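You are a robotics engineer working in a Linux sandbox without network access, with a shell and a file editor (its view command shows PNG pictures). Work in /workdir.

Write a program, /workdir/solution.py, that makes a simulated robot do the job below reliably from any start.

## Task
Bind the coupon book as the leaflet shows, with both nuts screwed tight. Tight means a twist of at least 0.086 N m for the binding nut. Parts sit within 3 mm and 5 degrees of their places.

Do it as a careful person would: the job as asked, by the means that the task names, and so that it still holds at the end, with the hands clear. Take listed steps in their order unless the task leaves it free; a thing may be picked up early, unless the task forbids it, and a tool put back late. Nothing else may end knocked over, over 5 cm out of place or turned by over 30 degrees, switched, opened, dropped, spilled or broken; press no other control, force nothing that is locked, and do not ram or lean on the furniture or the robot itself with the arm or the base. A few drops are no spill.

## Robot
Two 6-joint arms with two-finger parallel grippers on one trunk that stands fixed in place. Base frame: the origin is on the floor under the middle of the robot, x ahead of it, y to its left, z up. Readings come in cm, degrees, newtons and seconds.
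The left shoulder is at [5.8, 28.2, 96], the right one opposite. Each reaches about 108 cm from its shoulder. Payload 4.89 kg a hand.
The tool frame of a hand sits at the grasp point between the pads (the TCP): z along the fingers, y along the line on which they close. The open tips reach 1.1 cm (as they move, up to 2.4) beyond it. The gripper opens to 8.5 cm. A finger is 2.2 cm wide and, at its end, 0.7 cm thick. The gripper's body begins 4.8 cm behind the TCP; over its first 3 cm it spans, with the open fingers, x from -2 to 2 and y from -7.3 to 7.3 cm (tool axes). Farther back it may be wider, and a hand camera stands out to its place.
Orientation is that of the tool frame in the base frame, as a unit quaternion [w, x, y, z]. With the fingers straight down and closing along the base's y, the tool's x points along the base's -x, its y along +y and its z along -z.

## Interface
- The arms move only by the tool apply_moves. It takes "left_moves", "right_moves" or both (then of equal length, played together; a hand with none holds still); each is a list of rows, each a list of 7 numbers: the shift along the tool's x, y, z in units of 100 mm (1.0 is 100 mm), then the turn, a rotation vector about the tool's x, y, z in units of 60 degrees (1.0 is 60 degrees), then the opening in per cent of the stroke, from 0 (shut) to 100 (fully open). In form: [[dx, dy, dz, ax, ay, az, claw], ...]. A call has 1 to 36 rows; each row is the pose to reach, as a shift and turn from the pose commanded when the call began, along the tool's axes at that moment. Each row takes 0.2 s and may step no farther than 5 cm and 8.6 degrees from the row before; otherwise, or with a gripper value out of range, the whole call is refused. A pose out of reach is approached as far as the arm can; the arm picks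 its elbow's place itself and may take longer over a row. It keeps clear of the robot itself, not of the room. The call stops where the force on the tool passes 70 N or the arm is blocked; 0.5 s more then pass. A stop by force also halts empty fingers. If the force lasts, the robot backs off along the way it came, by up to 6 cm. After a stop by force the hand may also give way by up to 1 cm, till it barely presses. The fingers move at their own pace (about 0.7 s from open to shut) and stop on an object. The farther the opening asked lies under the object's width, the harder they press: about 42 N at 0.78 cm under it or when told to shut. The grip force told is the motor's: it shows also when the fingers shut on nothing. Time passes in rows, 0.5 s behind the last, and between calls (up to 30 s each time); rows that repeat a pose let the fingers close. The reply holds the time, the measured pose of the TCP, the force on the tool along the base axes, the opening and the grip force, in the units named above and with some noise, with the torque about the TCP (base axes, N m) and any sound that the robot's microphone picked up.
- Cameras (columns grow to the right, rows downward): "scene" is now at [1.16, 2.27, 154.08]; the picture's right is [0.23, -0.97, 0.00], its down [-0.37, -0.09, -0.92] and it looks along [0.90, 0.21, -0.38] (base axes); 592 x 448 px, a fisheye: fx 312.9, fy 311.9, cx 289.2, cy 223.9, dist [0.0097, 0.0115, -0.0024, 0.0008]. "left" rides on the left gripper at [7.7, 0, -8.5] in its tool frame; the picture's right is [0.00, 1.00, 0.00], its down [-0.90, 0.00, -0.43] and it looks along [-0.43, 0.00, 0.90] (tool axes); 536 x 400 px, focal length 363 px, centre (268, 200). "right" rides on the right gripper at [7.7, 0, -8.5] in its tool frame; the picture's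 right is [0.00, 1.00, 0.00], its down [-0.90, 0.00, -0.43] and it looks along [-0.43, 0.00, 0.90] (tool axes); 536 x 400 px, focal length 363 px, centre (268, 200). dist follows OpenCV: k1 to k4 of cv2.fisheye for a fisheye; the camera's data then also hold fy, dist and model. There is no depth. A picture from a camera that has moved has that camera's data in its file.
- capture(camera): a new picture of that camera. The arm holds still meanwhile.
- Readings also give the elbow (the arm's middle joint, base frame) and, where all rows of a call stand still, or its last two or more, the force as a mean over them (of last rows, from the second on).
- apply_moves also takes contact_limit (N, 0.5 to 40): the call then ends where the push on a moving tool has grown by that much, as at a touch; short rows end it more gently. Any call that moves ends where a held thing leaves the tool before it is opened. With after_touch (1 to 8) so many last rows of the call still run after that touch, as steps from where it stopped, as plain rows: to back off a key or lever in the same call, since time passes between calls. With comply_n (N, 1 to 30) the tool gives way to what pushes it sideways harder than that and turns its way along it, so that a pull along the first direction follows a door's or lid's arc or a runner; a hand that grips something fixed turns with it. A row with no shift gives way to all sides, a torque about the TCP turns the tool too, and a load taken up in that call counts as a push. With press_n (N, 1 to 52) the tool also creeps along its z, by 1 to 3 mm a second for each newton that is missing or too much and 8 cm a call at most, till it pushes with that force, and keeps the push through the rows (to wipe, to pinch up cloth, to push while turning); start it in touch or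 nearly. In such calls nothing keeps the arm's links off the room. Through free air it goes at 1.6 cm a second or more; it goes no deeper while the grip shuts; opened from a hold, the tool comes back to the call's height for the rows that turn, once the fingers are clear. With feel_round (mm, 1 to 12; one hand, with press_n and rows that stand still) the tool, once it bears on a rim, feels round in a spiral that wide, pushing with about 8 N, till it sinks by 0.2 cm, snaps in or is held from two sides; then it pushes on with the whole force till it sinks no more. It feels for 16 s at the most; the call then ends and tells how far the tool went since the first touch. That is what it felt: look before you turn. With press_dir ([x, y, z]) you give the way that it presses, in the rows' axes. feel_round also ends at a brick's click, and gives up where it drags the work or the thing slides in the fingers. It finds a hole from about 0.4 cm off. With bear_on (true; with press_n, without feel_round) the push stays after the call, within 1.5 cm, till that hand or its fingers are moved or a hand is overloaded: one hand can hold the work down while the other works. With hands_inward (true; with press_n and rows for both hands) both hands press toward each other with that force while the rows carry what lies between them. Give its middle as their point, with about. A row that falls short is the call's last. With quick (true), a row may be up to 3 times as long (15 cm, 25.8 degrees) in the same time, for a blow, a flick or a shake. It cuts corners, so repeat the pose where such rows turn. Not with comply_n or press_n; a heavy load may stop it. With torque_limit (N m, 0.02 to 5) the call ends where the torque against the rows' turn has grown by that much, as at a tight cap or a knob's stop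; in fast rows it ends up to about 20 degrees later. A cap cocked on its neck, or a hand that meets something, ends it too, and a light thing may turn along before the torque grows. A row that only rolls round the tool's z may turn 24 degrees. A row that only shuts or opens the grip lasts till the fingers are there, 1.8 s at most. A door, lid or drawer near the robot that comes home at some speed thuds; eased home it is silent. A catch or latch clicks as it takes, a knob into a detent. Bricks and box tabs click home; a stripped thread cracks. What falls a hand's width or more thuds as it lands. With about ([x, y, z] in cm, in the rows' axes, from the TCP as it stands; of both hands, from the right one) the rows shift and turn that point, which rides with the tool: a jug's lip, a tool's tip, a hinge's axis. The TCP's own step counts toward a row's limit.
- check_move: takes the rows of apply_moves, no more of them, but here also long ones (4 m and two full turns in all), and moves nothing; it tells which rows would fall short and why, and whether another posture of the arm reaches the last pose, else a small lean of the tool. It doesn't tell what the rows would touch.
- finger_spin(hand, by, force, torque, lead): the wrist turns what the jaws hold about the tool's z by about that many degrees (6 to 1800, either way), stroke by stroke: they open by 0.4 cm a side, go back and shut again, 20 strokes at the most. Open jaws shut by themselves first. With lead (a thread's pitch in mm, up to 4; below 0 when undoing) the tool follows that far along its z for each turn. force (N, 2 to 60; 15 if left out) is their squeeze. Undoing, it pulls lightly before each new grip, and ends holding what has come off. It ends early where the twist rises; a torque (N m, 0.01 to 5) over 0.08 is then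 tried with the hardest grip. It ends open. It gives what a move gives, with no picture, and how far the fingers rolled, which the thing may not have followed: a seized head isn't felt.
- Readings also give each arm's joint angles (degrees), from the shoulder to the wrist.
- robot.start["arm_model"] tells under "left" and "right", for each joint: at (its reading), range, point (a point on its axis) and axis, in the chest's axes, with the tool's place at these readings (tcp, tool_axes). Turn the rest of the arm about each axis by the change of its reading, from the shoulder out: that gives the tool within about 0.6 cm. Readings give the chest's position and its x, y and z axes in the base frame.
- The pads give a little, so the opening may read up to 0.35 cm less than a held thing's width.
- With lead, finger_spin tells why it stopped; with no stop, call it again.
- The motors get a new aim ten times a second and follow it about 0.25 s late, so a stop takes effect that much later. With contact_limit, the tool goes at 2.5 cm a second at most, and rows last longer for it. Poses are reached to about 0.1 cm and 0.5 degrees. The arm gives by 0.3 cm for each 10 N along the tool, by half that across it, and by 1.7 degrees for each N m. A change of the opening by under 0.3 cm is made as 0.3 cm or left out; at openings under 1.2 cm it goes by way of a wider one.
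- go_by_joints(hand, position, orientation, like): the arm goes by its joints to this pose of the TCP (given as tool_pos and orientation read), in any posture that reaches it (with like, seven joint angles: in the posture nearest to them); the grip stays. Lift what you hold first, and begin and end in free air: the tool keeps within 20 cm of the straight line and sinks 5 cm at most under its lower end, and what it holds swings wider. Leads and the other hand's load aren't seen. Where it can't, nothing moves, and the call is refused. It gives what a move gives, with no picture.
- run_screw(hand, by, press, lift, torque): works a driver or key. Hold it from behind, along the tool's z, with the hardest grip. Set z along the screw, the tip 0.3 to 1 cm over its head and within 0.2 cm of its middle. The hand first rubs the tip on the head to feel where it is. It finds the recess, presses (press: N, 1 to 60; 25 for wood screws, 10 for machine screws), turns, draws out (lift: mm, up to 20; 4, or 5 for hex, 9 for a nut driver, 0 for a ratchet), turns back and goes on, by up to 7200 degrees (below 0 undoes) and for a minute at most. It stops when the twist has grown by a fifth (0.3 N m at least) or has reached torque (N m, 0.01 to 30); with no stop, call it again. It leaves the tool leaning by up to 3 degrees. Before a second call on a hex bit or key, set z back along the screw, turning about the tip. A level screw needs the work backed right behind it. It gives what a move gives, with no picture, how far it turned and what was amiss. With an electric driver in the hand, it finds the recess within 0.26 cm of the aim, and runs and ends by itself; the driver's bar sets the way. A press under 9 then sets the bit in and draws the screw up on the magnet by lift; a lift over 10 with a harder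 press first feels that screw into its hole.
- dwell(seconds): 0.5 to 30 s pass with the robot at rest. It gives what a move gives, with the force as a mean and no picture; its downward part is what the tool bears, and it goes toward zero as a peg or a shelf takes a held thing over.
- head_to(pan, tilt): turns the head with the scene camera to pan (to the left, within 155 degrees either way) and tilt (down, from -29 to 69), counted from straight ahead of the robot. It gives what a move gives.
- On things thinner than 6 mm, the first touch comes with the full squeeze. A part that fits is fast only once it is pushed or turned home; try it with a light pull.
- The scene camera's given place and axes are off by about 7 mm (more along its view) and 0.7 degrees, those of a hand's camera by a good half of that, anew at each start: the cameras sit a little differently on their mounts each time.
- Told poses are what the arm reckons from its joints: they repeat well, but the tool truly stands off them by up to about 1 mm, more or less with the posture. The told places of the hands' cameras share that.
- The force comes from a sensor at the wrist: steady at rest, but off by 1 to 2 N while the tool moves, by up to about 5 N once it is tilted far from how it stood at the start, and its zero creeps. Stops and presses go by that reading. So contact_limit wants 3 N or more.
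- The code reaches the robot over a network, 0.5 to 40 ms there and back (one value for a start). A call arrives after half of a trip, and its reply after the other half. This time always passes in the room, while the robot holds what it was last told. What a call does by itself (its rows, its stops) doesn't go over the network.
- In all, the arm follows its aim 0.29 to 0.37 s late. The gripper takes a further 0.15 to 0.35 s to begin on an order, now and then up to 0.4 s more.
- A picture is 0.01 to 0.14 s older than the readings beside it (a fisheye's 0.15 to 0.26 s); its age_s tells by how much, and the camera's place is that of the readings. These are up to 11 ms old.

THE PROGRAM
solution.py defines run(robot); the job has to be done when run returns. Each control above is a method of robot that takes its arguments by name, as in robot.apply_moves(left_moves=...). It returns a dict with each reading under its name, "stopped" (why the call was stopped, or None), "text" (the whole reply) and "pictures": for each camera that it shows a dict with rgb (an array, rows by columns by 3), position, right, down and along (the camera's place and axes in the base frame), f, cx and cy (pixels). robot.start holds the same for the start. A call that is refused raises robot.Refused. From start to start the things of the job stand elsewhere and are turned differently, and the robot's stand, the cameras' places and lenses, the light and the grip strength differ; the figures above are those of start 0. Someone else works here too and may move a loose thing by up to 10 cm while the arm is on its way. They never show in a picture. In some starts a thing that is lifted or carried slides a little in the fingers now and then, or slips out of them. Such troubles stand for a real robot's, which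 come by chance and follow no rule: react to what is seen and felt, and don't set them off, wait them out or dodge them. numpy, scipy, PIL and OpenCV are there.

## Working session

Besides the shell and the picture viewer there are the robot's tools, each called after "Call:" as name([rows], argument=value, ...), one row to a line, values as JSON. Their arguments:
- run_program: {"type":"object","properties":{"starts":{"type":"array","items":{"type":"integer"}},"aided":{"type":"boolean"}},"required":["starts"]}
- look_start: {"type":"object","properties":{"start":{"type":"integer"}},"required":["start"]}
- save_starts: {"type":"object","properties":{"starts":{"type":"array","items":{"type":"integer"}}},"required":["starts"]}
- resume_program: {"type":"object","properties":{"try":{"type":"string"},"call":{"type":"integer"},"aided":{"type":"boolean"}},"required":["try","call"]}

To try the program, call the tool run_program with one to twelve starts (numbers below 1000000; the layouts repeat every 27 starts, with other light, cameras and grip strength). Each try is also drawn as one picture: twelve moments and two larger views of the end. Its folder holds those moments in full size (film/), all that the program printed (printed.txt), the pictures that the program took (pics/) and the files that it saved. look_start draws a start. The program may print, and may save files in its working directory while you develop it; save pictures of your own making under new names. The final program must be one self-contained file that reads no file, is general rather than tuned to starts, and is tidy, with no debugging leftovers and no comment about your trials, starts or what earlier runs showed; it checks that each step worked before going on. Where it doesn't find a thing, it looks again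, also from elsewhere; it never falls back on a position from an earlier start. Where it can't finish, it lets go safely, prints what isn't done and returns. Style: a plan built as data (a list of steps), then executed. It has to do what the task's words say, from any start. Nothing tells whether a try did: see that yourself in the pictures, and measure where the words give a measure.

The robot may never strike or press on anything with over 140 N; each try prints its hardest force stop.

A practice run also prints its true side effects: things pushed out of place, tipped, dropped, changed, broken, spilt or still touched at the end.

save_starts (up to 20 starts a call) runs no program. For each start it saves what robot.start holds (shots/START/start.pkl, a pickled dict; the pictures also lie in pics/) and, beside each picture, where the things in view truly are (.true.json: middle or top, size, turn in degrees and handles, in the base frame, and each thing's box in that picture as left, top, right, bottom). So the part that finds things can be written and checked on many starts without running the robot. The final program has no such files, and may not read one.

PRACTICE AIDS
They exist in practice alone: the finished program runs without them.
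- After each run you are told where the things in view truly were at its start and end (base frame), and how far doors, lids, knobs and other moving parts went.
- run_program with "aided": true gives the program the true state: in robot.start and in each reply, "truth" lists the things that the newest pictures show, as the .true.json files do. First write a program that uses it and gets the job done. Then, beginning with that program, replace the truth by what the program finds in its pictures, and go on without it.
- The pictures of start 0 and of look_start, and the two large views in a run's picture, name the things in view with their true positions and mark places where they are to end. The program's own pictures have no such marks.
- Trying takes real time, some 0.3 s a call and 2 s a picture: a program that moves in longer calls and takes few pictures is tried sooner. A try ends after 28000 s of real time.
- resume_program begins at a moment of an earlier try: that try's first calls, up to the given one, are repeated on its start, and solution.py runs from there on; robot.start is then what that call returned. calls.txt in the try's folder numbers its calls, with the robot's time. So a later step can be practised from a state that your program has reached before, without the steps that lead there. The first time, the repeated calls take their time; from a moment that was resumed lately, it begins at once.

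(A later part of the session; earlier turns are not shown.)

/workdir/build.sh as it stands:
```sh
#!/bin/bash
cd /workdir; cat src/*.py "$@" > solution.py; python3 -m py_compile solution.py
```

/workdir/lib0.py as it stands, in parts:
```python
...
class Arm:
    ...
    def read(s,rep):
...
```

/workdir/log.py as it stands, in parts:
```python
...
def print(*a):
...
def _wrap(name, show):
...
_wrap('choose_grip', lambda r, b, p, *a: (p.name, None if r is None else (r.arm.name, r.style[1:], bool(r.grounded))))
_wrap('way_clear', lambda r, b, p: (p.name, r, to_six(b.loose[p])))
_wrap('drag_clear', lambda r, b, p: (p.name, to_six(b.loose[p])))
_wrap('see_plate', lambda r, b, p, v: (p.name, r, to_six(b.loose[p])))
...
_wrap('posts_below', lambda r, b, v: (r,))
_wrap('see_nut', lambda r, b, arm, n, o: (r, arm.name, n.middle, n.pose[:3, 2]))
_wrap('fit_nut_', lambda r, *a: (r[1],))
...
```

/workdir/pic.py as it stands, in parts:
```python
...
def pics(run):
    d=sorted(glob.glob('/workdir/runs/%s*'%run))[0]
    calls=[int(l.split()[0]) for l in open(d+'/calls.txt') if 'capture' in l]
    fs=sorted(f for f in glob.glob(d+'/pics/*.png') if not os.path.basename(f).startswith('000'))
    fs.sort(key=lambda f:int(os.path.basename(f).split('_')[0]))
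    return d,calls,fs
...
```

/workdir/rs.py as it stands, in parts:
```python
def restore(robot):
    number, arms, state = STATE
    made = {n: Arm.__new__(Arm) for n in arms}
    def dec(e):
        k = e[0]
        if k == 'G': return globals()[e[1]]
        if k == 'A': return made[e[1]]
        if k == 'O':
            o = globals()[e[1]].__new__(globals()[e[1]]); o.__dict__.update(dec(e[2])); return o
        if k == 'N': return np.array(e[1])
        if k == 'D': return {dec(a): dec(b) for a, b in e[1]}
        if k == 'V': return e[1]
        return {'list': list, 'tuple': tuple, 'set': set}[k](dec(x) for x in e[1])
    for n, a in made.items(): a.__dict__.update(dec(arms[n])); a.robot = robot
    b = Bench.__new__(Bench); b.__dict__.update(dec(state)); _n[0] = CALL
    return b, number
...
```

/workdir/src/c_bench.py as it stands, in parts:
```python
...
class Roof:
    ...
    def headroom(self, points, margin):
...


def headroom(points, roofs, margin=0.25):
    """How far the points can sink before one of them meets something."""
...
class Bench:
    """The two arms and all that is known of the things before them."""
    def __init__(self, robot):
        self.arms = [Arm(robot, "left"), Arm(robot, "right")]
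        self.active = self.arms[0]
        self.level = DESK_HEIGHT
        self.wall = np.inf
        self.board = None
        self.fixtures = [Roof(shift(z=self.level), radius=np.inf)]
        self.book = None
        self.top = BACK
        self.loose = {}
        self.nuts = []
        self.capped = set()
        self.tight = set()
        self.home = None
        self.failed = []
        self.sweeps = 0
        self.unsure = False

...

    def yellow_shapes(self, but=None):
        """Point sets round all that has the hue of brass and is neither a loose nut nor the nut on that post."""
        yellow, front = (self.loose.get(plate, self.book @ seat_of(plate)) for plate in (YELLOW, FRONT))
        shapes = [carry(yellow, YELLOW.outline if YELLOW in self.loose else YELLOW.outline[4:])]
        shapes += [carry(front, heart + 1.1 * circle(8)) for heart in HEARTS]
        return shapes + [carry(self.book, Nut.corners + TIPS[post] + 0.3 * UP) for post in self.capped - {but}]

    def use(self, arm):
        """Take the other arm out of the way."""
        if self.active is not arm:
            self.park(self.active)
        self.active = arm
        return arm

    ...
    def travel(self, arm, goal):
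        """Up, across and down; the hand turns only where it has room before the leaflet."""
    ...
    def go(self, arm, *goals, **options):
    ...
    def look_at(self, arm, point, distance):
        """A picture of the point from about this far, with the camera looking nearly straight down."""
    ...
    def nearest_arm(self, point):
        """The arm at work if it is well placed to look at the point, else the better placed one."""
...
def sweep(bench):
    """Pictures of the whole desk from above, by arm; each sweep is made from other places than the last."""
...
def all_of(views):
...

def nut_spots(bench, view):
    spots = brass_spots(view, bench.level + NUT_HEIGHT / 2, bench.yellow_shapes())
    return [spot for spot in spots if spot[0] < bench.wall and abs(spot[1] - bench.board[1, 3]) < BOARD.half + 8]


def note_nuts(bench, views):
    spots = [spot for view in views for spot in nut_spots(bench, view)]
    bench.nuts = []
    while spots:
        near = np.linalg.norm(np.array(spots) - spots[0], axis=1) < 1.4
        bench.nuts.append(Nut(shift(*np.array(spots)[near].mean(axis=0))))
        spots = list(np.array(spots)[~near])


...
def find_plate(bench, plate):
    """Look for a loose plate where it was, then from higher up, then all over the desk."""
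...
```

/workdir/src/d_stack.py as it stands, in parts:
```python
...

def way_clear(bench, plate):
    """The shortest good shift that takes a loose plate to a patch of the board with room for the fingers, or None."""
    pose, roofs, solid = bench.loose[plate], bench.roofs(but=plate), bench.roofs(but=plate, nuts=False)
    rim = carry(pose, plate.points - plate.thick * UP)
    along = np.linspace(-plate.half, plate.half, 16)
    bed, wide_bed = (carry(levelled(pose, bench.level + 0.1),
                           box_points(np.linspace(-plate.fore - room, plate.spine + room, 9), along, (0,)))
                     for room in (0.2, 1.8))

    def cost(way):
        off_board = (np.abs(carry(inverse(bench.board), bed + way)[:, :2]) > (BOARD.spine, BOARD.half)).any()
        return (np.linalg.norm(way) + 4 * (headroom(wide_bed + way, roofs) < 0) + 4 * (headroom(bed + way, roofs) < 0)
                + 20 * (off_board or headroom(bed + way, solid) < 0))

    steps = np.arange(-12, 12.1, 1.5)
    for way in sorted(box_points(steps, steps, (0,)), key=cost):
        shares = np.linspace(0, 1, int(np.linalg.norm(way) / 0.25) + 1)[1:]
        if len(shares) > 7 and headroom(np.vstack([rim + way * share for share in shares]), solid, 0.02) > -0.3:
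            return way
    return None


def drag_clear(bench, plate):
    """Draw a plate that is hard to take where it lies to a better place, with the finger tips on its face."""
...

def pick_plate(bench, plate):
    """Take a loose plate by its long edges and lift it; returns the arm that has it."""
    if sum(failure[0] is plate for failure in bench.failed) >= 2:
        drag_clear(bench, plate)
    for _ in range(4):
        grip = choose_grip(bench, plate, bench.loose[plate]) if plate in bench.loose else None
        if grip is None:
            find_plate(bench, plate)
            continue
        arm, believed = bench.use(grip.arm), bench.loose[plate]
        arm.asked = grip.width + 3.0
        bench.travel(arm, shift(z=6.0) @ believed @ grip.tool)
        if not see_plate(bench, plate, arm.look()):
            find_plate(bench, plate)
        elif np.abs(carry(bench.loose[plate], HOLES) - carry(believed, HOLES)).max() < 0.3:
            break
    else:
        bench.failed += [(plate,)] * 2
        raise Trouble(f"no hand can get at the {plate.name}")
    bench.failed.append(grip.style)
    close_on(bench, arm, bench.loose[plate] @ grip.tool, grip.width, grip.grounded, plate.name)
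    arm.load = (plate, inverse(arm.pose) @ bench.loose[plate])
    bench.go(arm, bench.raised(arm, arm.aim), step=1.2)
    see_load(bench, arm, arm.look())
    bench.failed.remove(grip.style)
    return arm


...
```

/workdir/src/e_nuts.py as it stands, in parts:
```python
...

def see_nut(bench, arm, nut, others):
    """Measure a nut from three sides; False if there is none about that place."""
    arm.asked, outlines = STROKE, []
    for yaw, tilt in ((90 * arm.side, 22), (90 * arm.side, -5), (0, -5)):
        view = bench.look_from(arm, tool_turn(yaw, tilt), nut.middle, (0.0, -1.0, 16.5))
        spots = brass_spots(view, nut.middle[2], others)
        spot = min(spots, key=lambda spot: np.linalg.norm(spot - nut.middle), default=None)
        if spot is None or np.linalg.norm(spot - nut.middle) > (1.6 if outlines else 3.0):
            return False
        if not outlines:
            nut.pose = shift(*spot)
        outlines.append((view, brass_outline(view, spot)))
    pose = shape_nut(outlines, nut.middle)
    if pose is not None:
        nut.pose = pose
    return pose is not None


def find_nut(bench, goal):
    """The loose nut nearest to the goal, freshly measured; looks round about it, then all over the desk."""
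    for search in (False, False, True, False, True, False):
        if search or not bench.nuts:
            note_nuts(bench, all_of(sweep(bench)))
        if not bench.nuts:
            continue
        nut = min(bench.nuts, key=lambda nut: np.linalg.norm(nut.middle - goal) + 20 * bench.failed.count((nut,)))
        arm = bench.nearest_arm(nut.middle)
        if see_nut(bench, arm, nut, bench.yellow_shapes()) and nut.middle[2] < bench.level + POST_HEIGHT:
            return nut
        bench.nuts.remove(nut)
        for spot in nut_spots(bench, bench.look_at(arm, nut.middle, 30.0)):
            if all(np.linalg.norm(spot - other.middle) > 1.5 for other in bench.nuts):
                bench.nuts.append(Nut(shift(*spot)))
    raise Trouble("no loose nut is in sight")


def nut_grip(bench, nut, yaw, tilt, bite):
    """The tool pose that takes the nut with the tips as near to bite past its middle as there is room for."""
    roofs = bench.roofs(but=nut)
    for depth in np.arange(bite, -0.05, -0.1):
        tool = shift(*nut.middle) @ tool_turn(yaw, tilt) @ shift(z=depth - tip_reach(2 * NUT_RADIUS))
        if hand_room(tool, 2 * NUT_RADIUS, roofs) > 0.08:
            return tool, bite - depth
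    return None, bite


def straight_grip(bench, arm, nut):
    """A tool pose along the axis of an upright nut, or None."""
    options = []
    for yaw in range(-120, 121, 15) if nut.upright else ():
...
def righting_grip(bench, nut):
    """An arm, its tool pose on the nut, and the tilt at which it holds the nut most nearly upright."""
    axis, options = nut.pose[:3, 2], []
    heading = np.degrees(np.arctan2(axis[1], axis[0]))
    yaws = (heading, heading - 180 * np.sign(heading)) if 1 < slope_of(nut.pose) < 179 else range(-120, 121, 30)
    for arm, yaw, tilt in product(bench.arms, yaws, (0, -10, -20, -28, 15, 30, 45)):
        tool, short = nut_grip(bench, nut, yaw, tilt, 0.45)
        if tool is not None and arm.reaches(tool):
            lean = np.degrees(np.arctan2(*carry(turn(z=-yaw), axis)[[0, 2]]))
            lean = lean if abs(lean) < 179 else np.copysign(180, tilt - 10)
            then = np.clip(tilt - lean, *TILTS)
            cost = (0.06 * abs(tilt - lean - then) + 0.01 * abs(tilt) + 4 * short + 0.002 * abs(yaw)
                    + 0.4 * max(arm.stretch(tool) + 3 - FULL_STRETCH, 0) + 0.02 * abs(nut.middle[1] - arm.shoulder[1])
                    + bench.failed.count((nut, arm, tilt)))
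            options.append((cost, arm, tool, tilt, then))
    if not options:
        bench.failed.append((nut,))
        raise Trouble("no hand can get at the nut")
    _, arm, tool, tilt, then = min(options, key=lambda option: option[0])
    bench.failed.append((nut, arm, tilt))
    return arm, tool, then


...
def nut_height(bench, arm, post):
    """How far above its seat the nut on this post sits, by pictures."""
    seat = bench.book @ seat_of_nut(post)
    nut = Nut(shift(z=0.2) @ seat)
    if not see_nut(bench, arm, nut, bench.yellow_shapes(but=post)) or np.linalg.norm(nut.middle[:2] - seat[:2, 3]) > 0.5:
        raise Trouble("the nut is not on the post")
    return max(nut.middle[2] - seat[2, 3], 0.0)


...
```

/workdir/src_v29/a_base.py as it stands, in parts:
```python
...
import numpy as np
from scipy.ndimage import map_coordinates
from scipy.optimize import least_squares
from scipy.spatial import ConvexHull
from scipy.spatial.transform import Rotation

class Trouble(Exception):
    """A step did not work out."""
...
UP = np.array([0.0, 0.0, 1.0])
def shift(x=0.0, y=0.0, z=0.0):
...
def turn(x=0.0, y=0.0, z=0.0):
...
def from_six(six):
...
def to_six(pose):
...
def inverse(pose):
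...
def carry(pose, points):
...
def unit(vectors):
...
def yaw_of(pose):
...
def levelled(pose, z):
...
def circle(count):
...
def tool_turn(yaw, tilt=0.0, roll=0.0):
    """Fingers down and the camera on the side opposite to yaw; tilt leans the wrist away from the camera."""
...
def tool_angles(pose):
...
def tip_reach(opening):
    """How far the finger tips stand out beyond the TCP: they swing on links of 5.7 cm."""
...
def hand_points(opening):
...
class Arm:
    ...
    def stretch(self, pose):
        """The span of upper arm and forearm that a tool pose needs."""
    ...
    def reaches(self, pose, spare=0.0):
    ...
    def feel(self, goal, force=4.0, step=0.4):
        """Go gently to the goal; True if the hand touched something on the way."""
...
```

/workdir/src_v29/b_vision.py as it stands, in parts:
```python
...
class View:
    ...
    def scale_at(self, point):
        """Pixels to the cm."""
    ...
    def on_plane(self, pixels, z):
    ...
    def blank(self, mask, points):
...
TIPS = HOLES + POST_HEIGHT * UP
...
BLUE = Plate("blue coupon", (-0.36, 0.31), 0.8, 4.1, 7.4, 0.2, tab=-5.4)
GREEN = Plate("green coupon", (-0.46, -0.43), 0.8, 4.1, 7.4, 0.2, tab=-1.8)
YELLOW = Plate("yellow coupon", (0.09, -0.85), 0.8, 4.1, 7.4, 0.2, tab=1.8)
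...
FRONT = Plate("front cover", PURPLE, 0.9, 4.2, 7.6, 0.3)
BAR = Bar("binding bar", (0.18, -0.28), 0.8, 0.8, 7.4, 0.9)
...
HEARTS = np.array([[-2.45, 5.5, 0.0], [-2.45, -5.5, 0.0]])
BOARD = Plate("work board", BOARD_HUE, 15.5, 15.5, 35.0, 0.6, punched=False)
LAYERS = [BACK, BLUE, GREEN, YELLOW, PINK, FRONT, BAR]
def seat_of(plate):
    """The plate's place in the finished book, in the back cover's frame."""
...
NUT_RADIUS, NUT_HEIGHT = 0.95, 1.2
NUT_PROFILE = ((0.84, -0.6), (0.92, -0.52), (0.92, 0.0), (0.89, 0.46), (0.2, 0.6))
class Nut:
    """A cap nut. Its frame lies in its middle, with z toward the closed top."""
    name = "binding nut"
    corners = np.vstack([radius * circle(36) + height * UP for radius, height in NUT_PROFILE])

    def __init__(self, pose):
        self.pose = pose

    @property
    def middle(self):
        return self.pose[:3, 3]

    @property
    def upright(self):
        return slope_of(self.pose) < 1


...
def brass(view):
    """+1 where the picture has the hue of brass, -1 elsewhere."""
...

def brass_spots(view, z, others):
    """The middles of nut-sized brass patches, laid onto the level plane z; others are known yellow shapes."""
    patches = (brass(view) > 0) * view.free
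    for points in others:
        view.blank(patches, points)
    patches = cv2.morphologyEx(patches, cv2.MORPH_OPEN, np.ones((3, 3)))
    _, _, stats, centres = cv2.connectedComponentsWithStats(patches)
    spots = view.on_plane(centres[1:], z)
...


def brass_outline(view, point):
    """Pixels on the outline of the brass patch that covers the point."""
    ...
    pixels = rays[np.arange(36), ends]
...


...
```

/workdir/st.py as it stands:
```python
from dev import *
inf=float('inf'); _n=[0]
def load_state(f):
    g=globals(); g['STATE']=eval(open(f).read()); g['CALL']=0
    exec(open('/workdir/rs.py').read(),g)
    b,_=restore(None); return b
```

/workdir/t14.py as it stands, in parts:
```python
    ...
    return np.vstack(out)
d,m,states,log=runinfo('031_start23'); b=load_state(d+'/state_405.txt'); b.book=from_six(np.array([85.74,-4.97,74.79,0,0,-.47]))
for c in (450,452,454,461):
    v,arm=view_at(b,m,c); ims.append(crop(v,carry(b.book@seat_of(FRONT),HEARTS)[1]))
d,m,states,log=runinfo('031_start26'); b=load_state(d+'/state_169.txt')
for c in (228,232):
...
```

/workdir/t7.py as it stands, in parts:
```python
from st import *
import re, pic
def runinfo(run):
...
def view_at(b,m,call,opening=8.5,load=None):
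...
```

View /workdir/v/a.png

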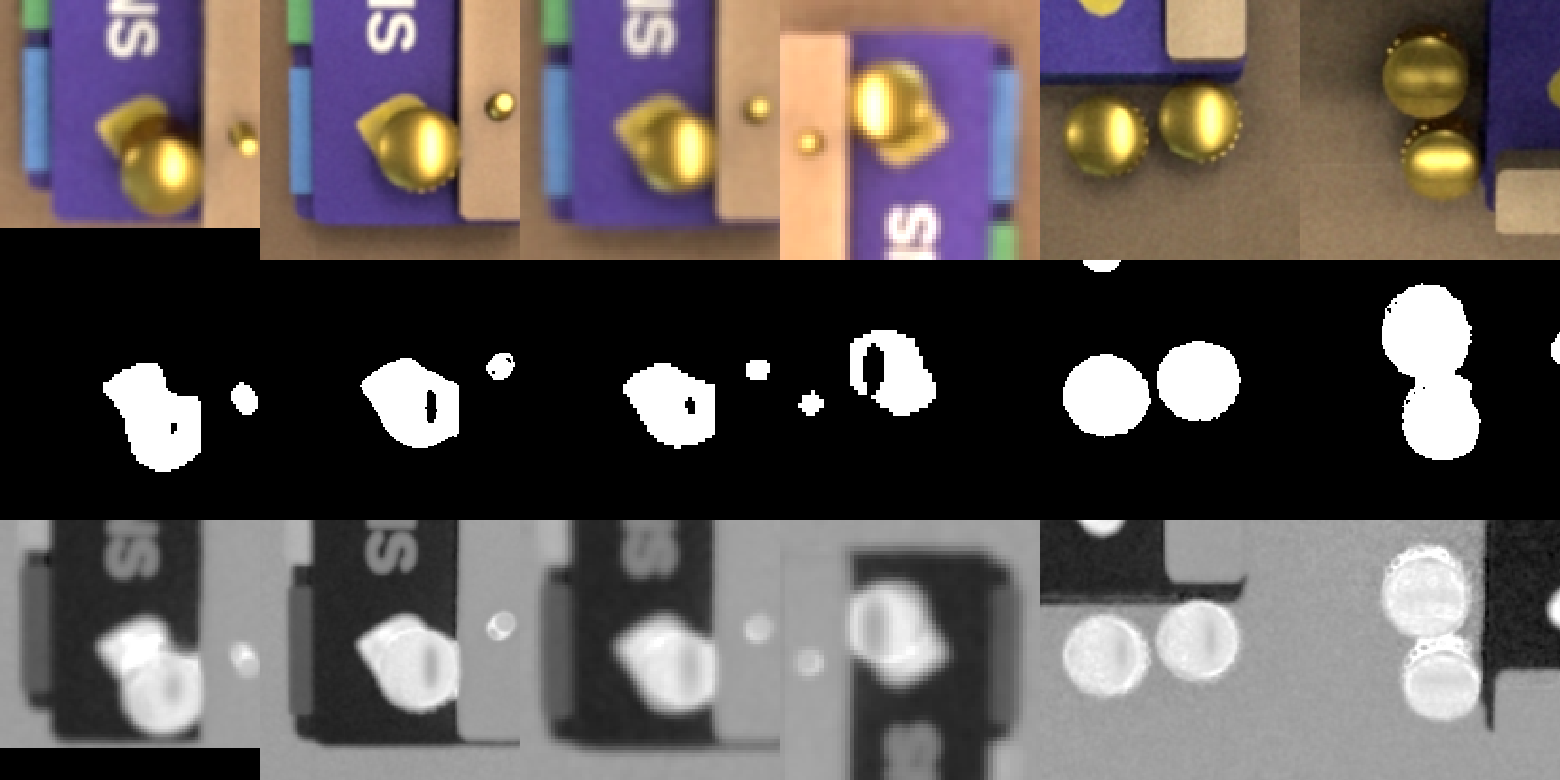

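```bash
cd /workdir && rm -rf src_v31 && cp -r src src_v31 && python3 - <<'EOF'
import re
def sub(f, a, b, n=1):
    s=open(f).read(); assert s.count(a)>=1, (f,a); assert n is None or s.count(a)==n, (f,a,s.count(a)); open(f,'w').write(s.replace(a,b))
def cut(f, a, z, b):
    s=open(f).read(); i=s.index(a); j=s.index(z,i); open(f,'w').write(s[:i]+b+s[j:])
A,B,C,D,E='src/a_base.py','src/b_vision.py','src/c_bench.py','src/d_stack.py','src/e_nuts.py'
sub(A,'from scipy.ndimage import map_coordinates','from scipy.ndimage import binary_fill_holes, map_coordinates')
sub(A,'from scipy.spatial import ConvexHull\n','')
cut(B,'def brass_spots','def brass_outline','''def brass_spots(view, z, others, hearts):
    """The middles of the nuts in view, laid onto the level plane z; others and hearts are known yellow shapes.

    A nut that touches another, or lies on a heart, is told by the thick core of its patch.
    """
    def middles(mask, least, most):
        _, _, stats, centres = cv2.connectedComponentsWithStats(mask.astype(np.uint8))
        return [spot for spot, area in zip(view.on_plane(centres[1:], z), stats[1:, cv2.CC_STAT_AREA])
                if least < area / view.scale_at(spot) ** 2 < most]

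    patches = cv2.morphologyEx((brass(view) > 0) * view.free, cv2.MORPH_OPEN, np.ones((3, 3)))
    patches = binary_fill_holes(patches).astype(np.uint8)
    for points in others:
        view.blank(patches, points)
    pixels = np.indices(patches.shape)[::-1].transpose(1, 2, 0)
    distances = carry(view.to_camera, view.on_plane(pixels, z))[..., 2]
    cores = middles(cv2.distanceTransform(patches, cv2.DIST_L2, 5) * distances / view.focal > 0.7, 0.03, 1.0)
    for points in hearts:
        view.blank(patches, points)
    return cores + [spot for spot in middles(patches, 1.3, 5.5)
                    if all(np.linalg.norm(spot - core) > 1.4 for core in cores)]


''')
sub(B,'''    corners = np.vstack([radius * circle(36) + height * UP for radius, height in NUT_PROFILE])
''','''    corners = np.vstack([radius * circle(36) + height * UP for radius, height in NUT_PROFILE])
    points, normals, thick = NUT_RADIUS * circle(16) + 0.4 * UP, circle(16), 1.0
''')
cut(C,'    def yellow_shapes','    def use(','''    def nut_spots(self, view, z, post=None):
        """Where the picture has loose nuts, or the nut on this post."""
        yellow, front = (self.loose.get(plate, self.book @ seat_of(plate)) for plate in (YELLOW, FRONT))
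        others = [carry(yellow, YELLOW.outline if YELLOW in self.loose else YELLOW.outline[4:])]
        others += [carry(self.book, Nut.corners + TIPS[other] + 0.3 * UP) for other in self.capped - {post}]
        spots = brass_spots(view, z, others, [carry(front, heart + 1.1 * circle(8)) for heart in HEARTS])
        return [spot for spot in spots if spot[0] < self.wall and abs(spot[1] - self.board[1, 3]) < BOARD.half + 8]

''')
cut(C,'def nut_spots(bench, view):','def note_nuts','')
sub(C,'for spot in nut_spots(bench, view)]','for spot in bench.nut_spots(view, bench.level + NUT_HEIGHT / 2)]')
cut(D,'def way_clear','def pick_plate','''def plan_push(bench, thing, pose):
    """The arm, tool pose and shift that best push a loose thing toward more room on the board, or None."""
    roofs, solid = bench.roofs(but=thing), bench.roofs(but=thing, nuts=False)
    rim, foot = (carry(pose, thing.points - sunk * UP) for sunk in (0.0, thing.thick))
    middle, hand, options = rim.mean(axis=0), hand_points(0.0), []
    rings = [carry(levelled(pose, bench.level + 0.1), (thing.points + room * thing.normals) * [1, 1, 0])
             for room in (0.0, 0.7, 1.4)]
    for yaw, length, tilt in product(range(0, 360, 90 if thing in bench.loose else 30), (3.0, 6.0), (0, -20, 20)):
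        heading = yaw_of(pose) + yaw
        ahead, across = turn(z=heading)[:3, :2].T
        faced = rim[np.abs((rim - middle) @ across) < 1.1]
        rear = faced[faced @ ahead < (faced @ ahead).min() + 0.3]
        ways = np.linspace(0.0, length + 0.7, 20)[:, None, None] * ahead
        tool = shift(*middle + ((rear[0] - middle) @ ahead - 1.5) * ahead) @ tool_turn(heading % 180 - 90, tilt)
        points = carry(tool @ shift(z=-tip_reach(0.0)), hand)
        tool = shift(z=0.15 - min(headroom(points, roofs), headroom(np.vstack(points + ways), solid))) @ tool
        if tool[2, 3] > rear[:, 2].max() - 0.1 or headroom(np.vstack(foot + ways), solid, 0.02) < -0.45:
            continue
        tool, way = tool @ shift(z=-tip_reach(0.0)), length * ahead
        off_board = (np.abs(carry(inverse(bench.board), rim + way)[:, :2]) > (BOARD.spine, BOARD.half)).mean()
        crowding = sum(headroom(part + way, roofs) < 0 for ring in rings for part in np.array_split(ring, 8))
        cost = crowding + 30 * off_board + 0.3 * length + 0.1 * abs(tilt) + 4 * bench.pushes.count((thing.name, yaw))
        options += [(cost + 0.02 * arm.stretch(tool), yaw, arm, tool, ways[-1, 0]) for arm in bench.arms
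                    if arm.reaches(tool) and arm.reaches(shift(*ways[-1, 0]) @ tool)]
    if not options:
        return None
    _, yaw, *push = min(options, key=lambda option: option[0])
    bench.pushes.append((thing.name, yaw))
    return push


def push_clear(bench, thing):
    """Push a loose thing that is hard to take where it lies, with the shut fingers."""
    push = plan_push(bench, thing, bench.loose[thing] if thing in bench.loose else shift(*thing.middle))
    if push is None:
        return
    arm, tool, way = push
    bench.use(arm).asked = 0.0
    bench.travel(arm, shift(z=2.0) @ tool)
    touched = arm.feel(tool, force=3.0)
    arm.feel(shift(*way + 0.15 * touched * UP) @ arm.aim, force=6.0)
    bench.go(arm, shift(*-0.4 * unit(way)) @ arm.aim, shift(*3 * UP - 0.4 * unit(way)) @ arm.aim, step=1.0)
    bench.failed = [failure for failure in bench.failed if failure[0] is not thing]
    if thing in bench.loose:
        bench.loose[thing] = shift(*way - 0.8 * unit(way)) @ bench.loose[thing]
        find_plate(bench, thing)
    note_nuts(bench, all_of(sweep(bench)))


''')
sub(D,'''    if sum(failure[0] is plate for failure in bench.failed) >= 2:
        drag_clear(bench, plate)
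''','''    if sum(failure[0] is plate for failure in bench.failed) >= 3:
        find_plate(bench, plate)
        push_clear(bench, plate)
''')
sub(D,'''        bench.failed += [(plate,)] * 2
        raise''','''        push_clear(bench, plate)
        raise''')
sub(C,'''        self.failed = []
''','''        self.failed = []
        self.pushes = []
''')
sub(E,'def see_nut(bench, arm, nut, others):\n    """Measure a nut from three sides; False if there is none about that place."""',
 'def see_nut(bench, arm, nut, post=None):\n    """Measure a loose nut, or the one on this post, from three sides; False if there is none about that place."""')
sub(E,'brass_spots(view, nut.middle[2], others)','bench.nut_spots(view, nut.middle[2], post)')
cut(E,'def find_nut','def nut_grip','''def find_nut(bench, goal):
    """The loose nut nearest to the goal, freshly measured; looks round about it, then all over the desk."""
    def nearest():
        loose = [nut for nut in bench.nuts
                 if np.linalg.norm((carry(bench.book, TIPS) - nut.middle)[:, :2], axis=1).min() > 0.8]
        return min(loose, key=lambda nut: np.linalg.norm(nut.middle - goal), default=None)

    for search in (False, False, True, False):
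        if search or nearest() is None:
            note_nuts(bench, all_of(sweep(bench)))
        nut = nearest()
        if nut is None:
            continue
        arm = bench.nearest_arm(nut.middle)
        if see_nut(bench, arm, nut):
            if nut is nearest():
                return nut
            continue
        bench.nuts.remove(nut)
        for spot in bench.nut_spots(bench.look_at(arm, nut.middle, 30.0), bench.level + NUT_HEIGHT / 2):
            if all(np.linalg.norm(spot - other.middle) > 1.5 for other in bench.nuts):
                bench.nuts.append(Nut(shift(*spot)))
    nut = nearest()
    if nut is None:
        raise Trouble("no loose nut is in sight")
    nut.pose = shift(z=NUT_HEIGHT / 2 - headroom(nut.middle[None], bench.roofs(nuts=False), 0.01)) @ nut.pose
    push_clear(bench, nut)
    raise Trouble("the nut does not stand free")


''')
sub(E,'''        bench.failed.append((nut,))
        raise''','''        push_clear(bench, nut)
        raise''')
sub(E,'see_nut(bench, arm, nut, bench.yellow_shapes(but=post))','see_nut(bench, arm, nut, post)')
sub('log.py',"_wrap('way_clear', lambda r, b, p: (p.name, r, to_six(b.loose[p])))\n_wrap('drag_clear', lambda r, b, p: (p.name, to_six(b.loose[p])))",
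 "_wrap('plan_push', lambda r, b, p, pose: (p.name, to_six(pose), r and (r[0].name, r[1][:3, 3], tool_angles(r[1]), r[2])))\n_wrap('push_clear', lambda r, b, p: (p.name, to_six(b.loose[p]) if p in b.loose else '', [n.middle for n in b.nuts]))")
sub('log.py',"lambda r, b, arm, n, o: (r, arm.name","lambda r, b, arm, n, o=0: (r, arm.name")
sub('rs.py',"b = Bench.__new__(Bench);","b = Bench.__new__(Bench); b.pushes = [];")
EOF
./build.sh; grep -n "yellow_shapes\|ConvexHull" solution.py; cat > t15.py <<'EOF'
# old against new nut spots on all logged pictures without a load
from t7 import *
def old_spots(b,view,z):
    yellow, front = (b.loose.get(plate, b.book @ seat_of(plate)) for plate in (YELLOW, FRONT))
    shapes = [carry(yellow, YELLOW.outline if YELLOW in b.loose else YELLOW.outline[4:])]
    shapes += [carry(front, heart + 1.1 * circle(8)) for heart in HEARTS]
    shapes += [carry(b.book, Nut.corners + TIPS[post] + 0.3 * UP) for post in b.capped]
    patches = (brass(view) > 0) * view.free
    for points in shapes: view.blank(patches, points)
    patches = cv2.morphologyEx(patches, cv2.MORPH_OPEN, np.ones((3, 3)))
    _, _, stats, centres = cv2.connectedComponentsWithStats(patches)
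    spots = view.on_plane(centres[1:], z)
    spots=[spot for spot, area in zip(spots, stats[1:, cv2.CC_STAT_AREA]) if 1.3 < area / view.scale_at(spot) ** 2 < 5.5]
    return [spot for spot in spots if spot[0] < b.wall and abs(spot[1] - b.board[1, 3]) < BOARD.half + 8]
runs=[os.path.basename(d) for d in sorted(glob.glob('runs/029_*')+glob.glob('runs/030_*')+glob.glob('runs/031_*'))] if not sys.argv[1:] else sys.argv[1:]
for run in runs:
    d,m,states,log=runinfo(run+'' ); out=[]; n=0; worst=0
    for k in (1,7,8):
        if k>=len(states): continue
        b=load_state(d+'/state_%d.txt'%states[k])
        for c in m:
            if not (c<40 if k==1 else states[k]<c<=states[k]+7): continue
            v,arm=view_at(b,m,c); z=b.level+.6
            o=old_spots(b,v,z); w=b.nut_spots(v,z); n+=len(o)
            for s in w:
                e=min([np.linalg.norm(s-t) for t in o],default=9)
                if e>0.25: out.append((c,'new',s[:2],round(float(e),2),round(float(min(np.linalg.norm(s-t.middle) for t in b.nuts)),1)))
                else: worst=max(worst,e)
            out+=[(c,'lost',t[:2]) for t in o if min([np.linalg.norm(s-t) for s in w],default=9)>0.6]
    print(run,n,round(worst,2),out,flush=True)
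EOF
sed -i 's/^import re, pic/import re, pic, os/' t7.py; sed -i "s#d=sorted(glob.glob('/workdir/runs/%s\*'%run))\[0\]#d=sorted(glob.glob('/workdir/runs/%s*'%run),key=len)[0]#" pic.py; time python3 t15.py
```

```text
029_start108 11 0.08 []
029_start115 11 0.02 []
029_start116 10 0.09 []
029_start119 12 0.04 []
029_start121 15 0.09 []
029_start122 15 0.17 []
029_start125 12 0.09 []
029_start127 15 0.04 []
029_start130 13 0.1 []
029_start132 14 0.06 []
029_start133 11 0.08 []
029_start134 8 0.11 []
030_start0 5 0.07 []
030_start1 5 0.1 []
030_start10 8 0.18 []
030_start12 5 0.05 []
030_start15 5 0.04 []
030_start2 4 0.03 []
030_start26 4 0.11 []
030_start3 5 0.11 []
030_start4 5 0.08 []
030_start5 7 0.07 []
030_start7 5 0.04 []
030_start9 8 0.04 []
031_start0 12 0.05 []
031_start11 12 0.12 []
031_start13 15 0.15 []
031_start16 7 0.08 []
031_start17 12 0.05 []
031_start21 11 0.15 []
031_start22 14 0.12 []
031_start23 17 0.08 []
031_start26 8 0.09 []
031_start6 17 0.09 []
031_start8 8 0.04 []
031_start9 14 0.06 []
real	0m32.538s
user	0m29.013s
sys	0m3.604s
```

```bash
cd /workdir && python3 - <<'EOF'
def sub(f, a, b, n=1):
    s=open(f).read(); assert s.count(a)==n, (f,a,s.count(a)); open(f,'w').write(s.replace(a,b))
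E='src/e_nuts.py'
sub(E,'''    def nearest():
        loose = [nut for nut in bench.nuts
                 if np.linalg.norm((carry(bench.book, TIPS) - nut.middle)[:, :2], axis=1).min() > 0.8]
        return min(loose, key=lambda nut: np.linalg.norm(nut.middle - goal), default=None)
''','''    def is_loose(nut):
        return np.linalg.norm((carry(bench.book, TIPS) - nut.middle)[:, :2], axis=1).min() > 0.8

    def nearest():
        return min(filter(is_loose, bench.nuts), key=lambda nut: np.linalg.norm(nut.middle - goal), default=None)
''')
sub(E,'''        if see_nut(bench, arm, nut):
            if nut is nearest():
                return nut
            continue
''','''        if see_nut(bench, arm, nut) and is_loose(nut):
            return nut
''')
EOF
./build.sh; cat > t16.py <<'EOF'
from t7 import *
import time
def show(b,thing,pose):
    for k in range(3):
        t=time.time(); r=plan_push(b,thing,pose)
        print('  ',thing.name,r and (r[0].name,carry(r[1],(0,0,tip_reach(0))),tool_angles(r[1]),r[2]),round(time.time()-t,1))
for run,plate,six in (('030_start26',BAR,[84.89,-7.14,75.78,1.17,-35.67,3.5]),('031_start16',BAR,[85.88,-21.49,76.7,8.01,-8.98,-128.31]),('030_start0',FRONT,[75.65,-9.95,75.96,-0.21,-15.62,-1]),('030_start1',GREEN,[75.25,-23.27,75.21,-0.62,-5.32,9.76]),('030_start12',BLUE,[84.55,-19.83,75.07,0.32,0.03,0.14]),('030_start4',YELLOW,[73.81,-0.42,74.95,-0.02,15.33,-0.58]),('030_start3',BLUE,[76.17,0.42,75.12,-0.08,-3.7,-0.21]),('030_start15',YELLOW,[73.81,-0.42,74.82,0,0,0])):
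    d,m,states,log=runinfo(run)
    b=load_state(d+'/state_%d.txt'%states[LAYERS.index(plate)])
    b.loose[plate]=from_six(np.array(six)); print(run,six,b.book[:2,3]); show(b,plate,b.loose[plate])
d,m,states,log=runinfo('031_start23'); b=load_state(d+'/state_405.txt'); b.book=from_six(np.array([85.74,-4.97,74.79,0,0,-.47]))
for c in (452,454,461):
    v,arm=view_at(b,m,c); sp=b.nut_spots(v,b.level+.6); print(c,sp)
b.nuts=[Nut(shift(*sp[0]))]; nut=b.nuts[0]
nut.pose = shift(z=NUT_HEIGHT / 2 - headroom(nut.middle[None], b.roofs(nuts=False), 0.01)) @ nut.pose; print(nut.middle)
show(b,nut,nut.pose)
d,m,states,log=runinfo('031_start26'); b=load_state(d+'/state_169.txt')
for c in (232,228):
    v,arm=view_at(b,m,c); sp=b.nut_spots(v,b.level+.6); print(c,sp)
b.nuts=[Nut(shift(*s)) for s in sp]
for nut in b.nuts: show(b,nut,nut.pose)
EOF
python3 t16.py
```

```text
030_start26 [84.89, -7.14, 75.78, 1.17, -35.67, 3.5] [90.68 -4.81]
   binding bar ('right', array([87.04, -7.  , 76.09]), array([-86.4,   0. ,   0. ]), array([-6.69, -0.42,  0.  ])) 0.4
   binding bar ('right', array([87.04, -7.  , 76.09]), array([-86.4,   0. ,   0. ]), array([-6.69, -0.42,  0.  ])) 0.4
   binding bar ('right', array([87.04, -7.  , 76.09]), array([-86.4,   0. ,   0. ]), array([-6.69, -0.42,  0.  ])) 0.3
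031_start16 [85.88, -21.49, 76.7, 8.01, -8.98, -128.31] [ 90.73 -14.74]
   binding bar ('right', array([ 87.31, -19.69,  76.1 ]), array([-38.46,   0.  ,   0.  ]), array([-2.3, -2.9, -0. ])) 0.4
   binding bar ('right', array([ 92.54, -26.78,  76.1 ]), array([51.54,  0.  ,  0.  ]), array([-5.25,  4.17,  0.  ])) 0.4
   binding bar ('right', array([ 87.31, -19.69,  76.1 ]), array([-38.46,   0.  ,   0.  ]), array([-2.3, -2.9, -0. ])) 0.4
030_start0 [75.65, -9.95, 75.96, -0.21, -15.62, -1] [ 80.66 -14.82]
   front cover ('right', array([78.02, -9.99, 75.81]), array([89.,  0.,  0.]), array([-3.7 ,  0.06,  0.  ])) 0.4
   front cover ('right', array([78.02, -9.99, 75.81]), array([89.,  0.,  0.]), array([-3.7 ,  0.06,  0.  ])) 0.4
   front cover ('right', array([78.02, -9.99, 75.81]), array([89.,  0.,  0.]), array([-3.7 ,  0.06,  0.  ])) 0.4
030_start1 [75.25, -23.27, 75.21, -0.62, -5.32, 9.76] [ 80.62 -19.89]
   green coupon ('right', array([ 75.48, -32.26,  75.05]), array([9.82, 0.  , 0.  ]), array([-0.63,  3.65,  0.  ])) 0.2
   green coupon ('right', array([ 75.48, -32.26,  75.05]), array([9.82, 0.  , 0.  ]), array([-0.63,  3.65,  0.  ])) 0.2
   green coupon ('right', array([ 75.48, -32.26,  75.05]), array([9.82, 0.  , 0.  ]), array([-0.63,  3.65,  0.  ])) 0.2
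030_start12 [84.55, -19.83, 75.07, 0.32, 0.03, 0.14] [ 85.63 -19.68]
   blue coupon ('right', array([ 83.21, -10.93,  74.98]), array([0.14, 0.  , 0.  ]), array([ 0.01, -3.7 ,  0.  ])) 0.1
   blue coupon ('right', array([ 83.21, -10.93,  74.98]), array([0.14, 0.  , 0.  ]), array([ 0.01, -3.7 ,  0.  ])) 0.1
   blue coupon ('right', array([ 83.21, -10.93,  74.98]), array([0.14, 0.  , 0.  ]), array([ 0.01, -3.7 ,  0.  ])) 0.1
030_start4 [73.81, -0.42, 74.95, -0.02, 15.33, -0.58] [81.33 -9.78]
   yellow coupon ('left', array([72.64,  8.49, 74.67]), array([-0.6,  0. ,  0. ]), array([-0.07, -6.7 ,  0.  ])) 0.3
   yellow coupon ('left', array([72.64,  8.49, 74.67]), array([-0.6,  0. ,  0. ]), array([-0.07, -6.7 ,  0.  ])) 0.3
   yellow coupon ('left', array([72.64,  8.49, 74.67]), array([-0.6,  0. ,  0. ]), array([-0.07, -6.7 ,  0.  ])) 0.3
030_start3 [76.17, 0.42, 75.12, -0.08, -3.7, -0.21] [80.84 -4.81]
   blue coupon ('left', array([78.47,  0.36, 75.03]), array([89.79,  0.  ,  0.  ]), array([-6.7 ,  0.02,  0.  ])) 0.2
   blue coupon ('left', array([78.47,  0.36, 75.03]), array([89.79,  0.  ,  0.  ]), array([-6.7 ,  0.02,  0.  ])) 0.2
   blue coupon ('left', array([78.47,  0.36, 75.03]), array([89.79,  0.  ,  0.  ]), array([-6.7 ,  0.02,  0.  ])) 0.2
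030_start15 [73.81, -0.42, 74.82, 0, 0, 0] [ 85.7 -14.8]
   yellow coupon None 0.1
   yellow coupon None 0.1
   yellow coupon None 0.1
452 [array([ 83.76, -10.73,  75.09])]
454 [array([ 83.81, -10.77,  75.09])]
461 []Traceback (most recent call last):
  File "/workdir/t16.py", line 14, in <module>
    b.nuts=[Nut(shift(*sp[0]))]; nut=b.nuts[0]
                       ~~^^^
IndexError: list index out of range
```

```bash
cd /workdir && python3 - <<'EOF'
def sub(f, a, b, n=1):
    s=open(f).read(); assert s.count(a)==n, (f,a,s.count(a)); open(f,'w').write(s.replace(a,b))
sub('src/b_vision.py','''    patches = cv2.morphologyEx((brass(view) > 0) * view.free, cv2.MORPH_OPEN, np.ones((3, 3)))
    patches = binary_fill_holes(patches).astype(np.uint8)
''','''    patches = cv2.morphologyEx(binary_fill_holes(brass(view) > 0) * view.free, cv2.MORPH_OPEN, np.ones((3, 3)))
''')
EOF
./build.sh; python3 t16.py | tail -14; python3 t15.py | awk '$4!="[]" || $3>0.2'
```

```text
   yellow coupon ('left', array([72.64,  8.49, 74.67]), array([-0.6,  0. ,  0. ]), array([-0.07, -6.7 ,  0.  ])) 0.3
   yellow coupon ('left', array([72.64,  8.49, 74.67]), array([-0.6,  0. ,  0. ]), array([-0.07, -6.7 ,  0.  ])) 0.3
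   yellow coupon ('left', array([72.64,  8.49, 74.67]), array([-0.6,  0. ,  0. ]), array([-0.07, -6.7 ,  0.  ])) 0.3
030_start3 [76.17, 0.42, 75.12, -0.08, -3.7, -0.21] [80.84 -4.81]
   blue coupon ('left', array([78.47,  0.36, 75.03]), array([89.79,  0.  ,  0.  ]), array([-6.7 ,  0.02,  0.  ])) 0.2
   blue coupon ('left', array([78.47,  0.36, 75.03]), array([89.79,  0.  ,  0.  ]), array([-6.7 ,  0.02,  0.  ])) 0.2
   blue coupon ('left', array([78.47,  0.36, 75.03]), array([89.79,  0.  ,  0.  ]), array([-6.7 ,  0.02,  0.  ])) 0.2
030_start15 [73.81, -0.42, 74.82, 0, 0, 0] [ 85.7 -14.8]
   yellow coupon None 0.1
   yellow coupon None 0.2
   yellow coupon None 0.2
452 [array([ 83.76, -10.73,  75.09])]
454 [array([ 83.81, -10.77,  75.09])]
461 []Traceback (most recent call last):
  File "/workdir/t16.py", line 14, in <module>
    b.nuts=[Nut(shift(*sp[0]))]; nut=b.nuts[0]
                       ~~^^^
IndexError: list index out of range
```

```bash
cd /workdir && sed -i 's/^for c in (452,454,461):/for c in (461,468,475,482,496,452,454):/' t16.py && python3 t16.py | tail -21; python3 - <<'EOF'
def sub(f, a, b, n=1):
    s=open(f).read(); assert s.count(a)==n, (f,a,s.count(a)); open(f,'w').write(s.replace(a,b))
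sub('src/b_vision.py','''    patches = cv2.morphologyEx(binary_fill_holes(brass(view) > 0) * view.free, cv2.MORPH_OPEN, np.ones((3, 3)))
''','''    patches = binary_fill_holes(cv2.morphologyEx((brass(view) > 0) * view.free, cv2.MORPH_CLOSE, np.ones((3, 3))))
    patches = cv2.morphologyEx(patches.astype(np.uint8), cv2.MORPH_OPEN, np.ones((3, 3)))
''')
EOF
./build.sh; python3 t16.py | tail -19 | head -7; python3 t15.py | awk '$4!="[]" || $3>0.2'
```

```text
   yellow coupon None 0.2
   yellow coupon None 0.2
461 []
468 [array([ 83.8 , -10.4 ,  75.09])]
475 [array([ 83.95, -11.25,  75.09])]
482 [array([ 83.89, -10.57,  75.09])]
496 [array([ 84.2 , -10.77,  75.09])]
452 [array([ 83.76, -10.73,  75.09])]
454 [array([ 83.81, -10.77,  75.09])]
[ 83.81 -10.77  76.49]
   binding nut ('right', array([83.81, -8.6 , 76.56]), array([  0., -20.,   0.]), array([-0. , -6.7,  0. ])) 0.5
   binding nut ('right', array([83.81, -8.6 , 76.56]), array([  0., -20.,   0.]), array([-0. , -6.7,  0. ])) 0.5
   binding nut ('right', array([83.81, -8.6 , 76.56]), array([  0., -20.,   0.]), array([-0. , -6.7,  0. ])) 0.5
232 [array([ 88.62, -13.61,  75.16]), array([ 90.73, -13.29,  75.16])]
228 [array([ 90.63, -13.25,  75.16]), array([ 88.5 , -13.6 ,  75.16])]
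   binding nut None 0.4
   binding nut None 0.4
   binding nut None 0.4
   binding nut None 0.4
   binding nut None 0.4
   binding nut None 0.4
461 [array([ 83.8 , -11.07,  75.09])]
468 [array([ 83.8 , -10.4 ,  75.09])]
475 [array([ 83.95, -11.25,  75.09])]
482 [array([ 83.89, -10.57,  75.09])]
496 [array([ 84.2 , -10.77,  75.09])]
452 [array([ 83.76, -10.73,  75.09])]
454 [array([ 83.81, -10.77,  75.09])]
```

```bash
cd /workdir && python3 - <<'EOF'
def cut(f, a, z, b):
    s=open(f).read(); i=s.index(a); j=s.index(z,i); open(f,'w').write(s[:i]+b+s[j:])
cut('src/d_stack.py','def plan_push','def push_clear','''def pusher_behind(bench, thing, rim, heading, ways):
    """Tool poses, with their cost, from which the shut fingers can go these ways and meet the rim."""
    roofs, solid = bench.roofs(but=thing), bench.roofs(but=thing, nuts=False)
    ahead, across = turn(z=heading)[:3, :2].T
    for aside, tilt in product((0.0, 0.5, -0.5), (0, -20, 20)):
        middle = rim.mean(axis=0) + aside * across
        faced = rim[np.abs((rim - middle) @ across) < 1.1]
        rear = faced[faced @ ahead < (faced @ ahead).min() + 0.3]
        tips = shift(*middle + ((rear[0] - middle) @ ahead - 1.5) * ahead) @ tool_turn(heading % 180 - 90, tilt)
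        tool = tips @ shift(z=-tip_reach(0.0))
        hand = carry(tool, hand_points(0.0))
        lift = 0.15 - min(headroom(hand, roofs), headroom(np.vstack(hand + ways[:, None]), solid))
        if tips[2, 3] + lift < rear[:, 2].max() - 0.1:
            yield abs(aside) + 0.1 * abs(tilt), shift(z=lift) @ tool


def plan_push(bench, thing, pose):
    """The arm, tool pose and shift that best push a loose thing toward more room on the board, or None."""
    roofs, solid, options = bench.roofs(but=thing), bench.roofs(but=thing, nuts=False), []
    rim, foot = (carry(pose, thing.points - sunk * UP) for sunk in (0.0, thing.thick))
    rings = [carry(levelled(pose, bench.level + 0.1), (thing.points + room * thing.normals) * [1, 1, 0])
             for room in (0.0, 0.7, 1.4)]
    for yaw, length in product(range(0, 360, 90 if thing in bench.loose else 30), (3.0, 6.0)):
        ahead = turn(z=yaw_of(pose) + yaw)[:3, 0]
        ways, way = np.outer(np.linspace(0.0, length + 0.8, 20), ahead), length * ahead
        if headroom(np.vstack(foot + ways[:, None]), solid, 0.02) < -0.45:
            continue
        off_board = (np.abs(carry(inverse(bench.board), rim + way)[:, :2]) > (BOARD.spine, BOARD.half)).mean()
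        crowding = sum(headroom(part + way, roofs) < 0 for ring in rings for part in np.array_split(ring, 8))
        cost = crowding + 30 * off_board + 0.3 * length + 4 * bench.pushes.count((thing.name, yaw))
        for (extra, tool), arm in product(pusher_behind(bench, thing, rim, yaw_of(pose) + yaw, ways), bench.arms):
            if arm.reaches(tool) and arm.reaches(shift(*ways[-1]) @ tool):
                options.append((cost + extra + 0.02 * arm.stretch(tool), yaw, arm, tool, ways[-1]))
    if not options:
        return None
    _, yaw, *push = min(options, key=lambda option: option[0])
    bench.pushes.append((thing.name, yaw))
    return push


''')
EOF
./build.sh; python3 t16.py | cut -c1-150 | uniq
```

```text
030_start26 [84.89, -7.14, 75.78, 1.17, -35.67, 3.5] [90.68 -4.81]
   binding bar ('right', array([87.04, -7.  , 76.09]), array([-86.4,   0. ,   0. ]), array([-6.79, -0.43,  0.  ])) 0.4
   binding bar ('right', array([87.04, -7.  , 76.09]), array([-86.4,   0. ,   0. ]), array([-6.79, -0.43,  0.  ])) 0.5
031_start16 [85.88, -21.49, 76.7, 8.01, -8.98, -128.31] [ 90.73 -14.74]
   binding bar ('right', array([ 87.31, -19.69,  76.1 ]), array([-38.46,   0.  ,   0.  ]), array([-2.36, -2.98, -0.  ])) 0.3
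   binding bar ('right', array([ 92.54, -26.78,  76.1 ]), array([51.54,  0.  ,  0.  ]), array([-5.32,  4.23,  0.  ])) 0.3
   binding bar ('right', array([ 87.31, -19.69,  76.1 ]), array([-38.46,   0.  ,   0.  ]), array([-2.36, -2.98, -0.  ])) 0.3
030_start0 [75.65, -9.95, 75.96, -0.21, -15.62, -1] [ 80.66 -14.82]
   front cover ('right', array([78.02, -9.99, 75.81]), array([89.,  0.,  0.]), array([-3.8 ,  0.07,  0.  ])) 0.4
030_start1 [75.25, -23.27, 75.21, -0.62, -5.32, 9.76] [ 80.62 -19.89]
   green coupon ('right', array([ 74.98, -32.35,  74.75]), array([9.82, 0.  , 0.  ]), array([-1.16,  6.7 ,  0.  ])) 0.4
   green coupon ('right', array([ 74.98, -32.35,  74.75]), array([9.82, 0.  , 0.  ]), array([-1.16,  6.7 ,  0.  ])) 0.3
030_start12 [84.55, -19.83, 75.07, 0.32, 0.03, 0.14] [ 85.63 -19.68]
   blue coupon ('right', array([ 83.21, -10.93,  74.98]), array([0.14, 0.  , 0.  ]), array([ 0.01, -3.8 ,  0.  ])) 0.2
030_start4 [73.81, -0.42, 74.95, -0.02, 15.33, -0.58] [81.33 -9.78]
   yellow coupon ('left', array([72.64,  8.49, 74.67]), array([-0.6,  0. ,  0. ]), array([-0.07, -6.8 ,  0.  ])) 0.3
030_start3 [76.17, 0.42, 75.12, -0.08, -3.7, -0.21] [80.84 -4.81]
   blue coupon ('left', array([78.47,  0.36, 75.03]), array([89.79,  0.  ,  0.  ]), array([-6.8 ,  0.02,  0.  ])) 0.4
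   blue coupon ('left', array([78.47,  0.36, 75.03]), array([89.79,  0.  ,  0.  ]), array([-6.8 ,  0.02,  0.  ])) 0.3
030_start15 [73.81, -0.42, 74.82, 0, 0, 0] [ 85.7 -14.8]
   yellow coupon None 0.0
461 [array([ 83.8 , -11.07,  75.09])]
468 [array([ 83.8 , -10.4 ,  75.09])]
475 [array([ 83.95, -11.25,  75.09])]
482 [array([ 83.89, -10.57,  75.09])]
496 [array([ 84.2 , -10.77,  75.09])]
452 [array([ 83.76, -10.73,  75.09])]
454 [array([ 83.81, -10.77,  75.09])]
[ 83.81 -10.77  76.49]
   binding nut ('right', array([83.31, -8.39, 76.04]), array([0., 0., 0.]), array([-0. , -6.8,  0. ])) 1.0
   binding nut ('right', array([83.31, -8.39, 76.04]), array([0., 0., 0.]), array([-0. , -6.8,  0. ])) 0.9
232 [array([ 88.62, -13.61,  75.16]), array([ 90.73, -13.29,  75.16])]
228 [array([ 90.63, -13.26,  75.16]), array([ 88.5 , -13.6 ,  75.16])]
   binding nut None 0.0
   binding nut ('right', array([ 86.12, -14.1 ,  74.64]), array([-90.,   0.,   0.]), array([6.8, 0. , 0. ])) 0.9
```

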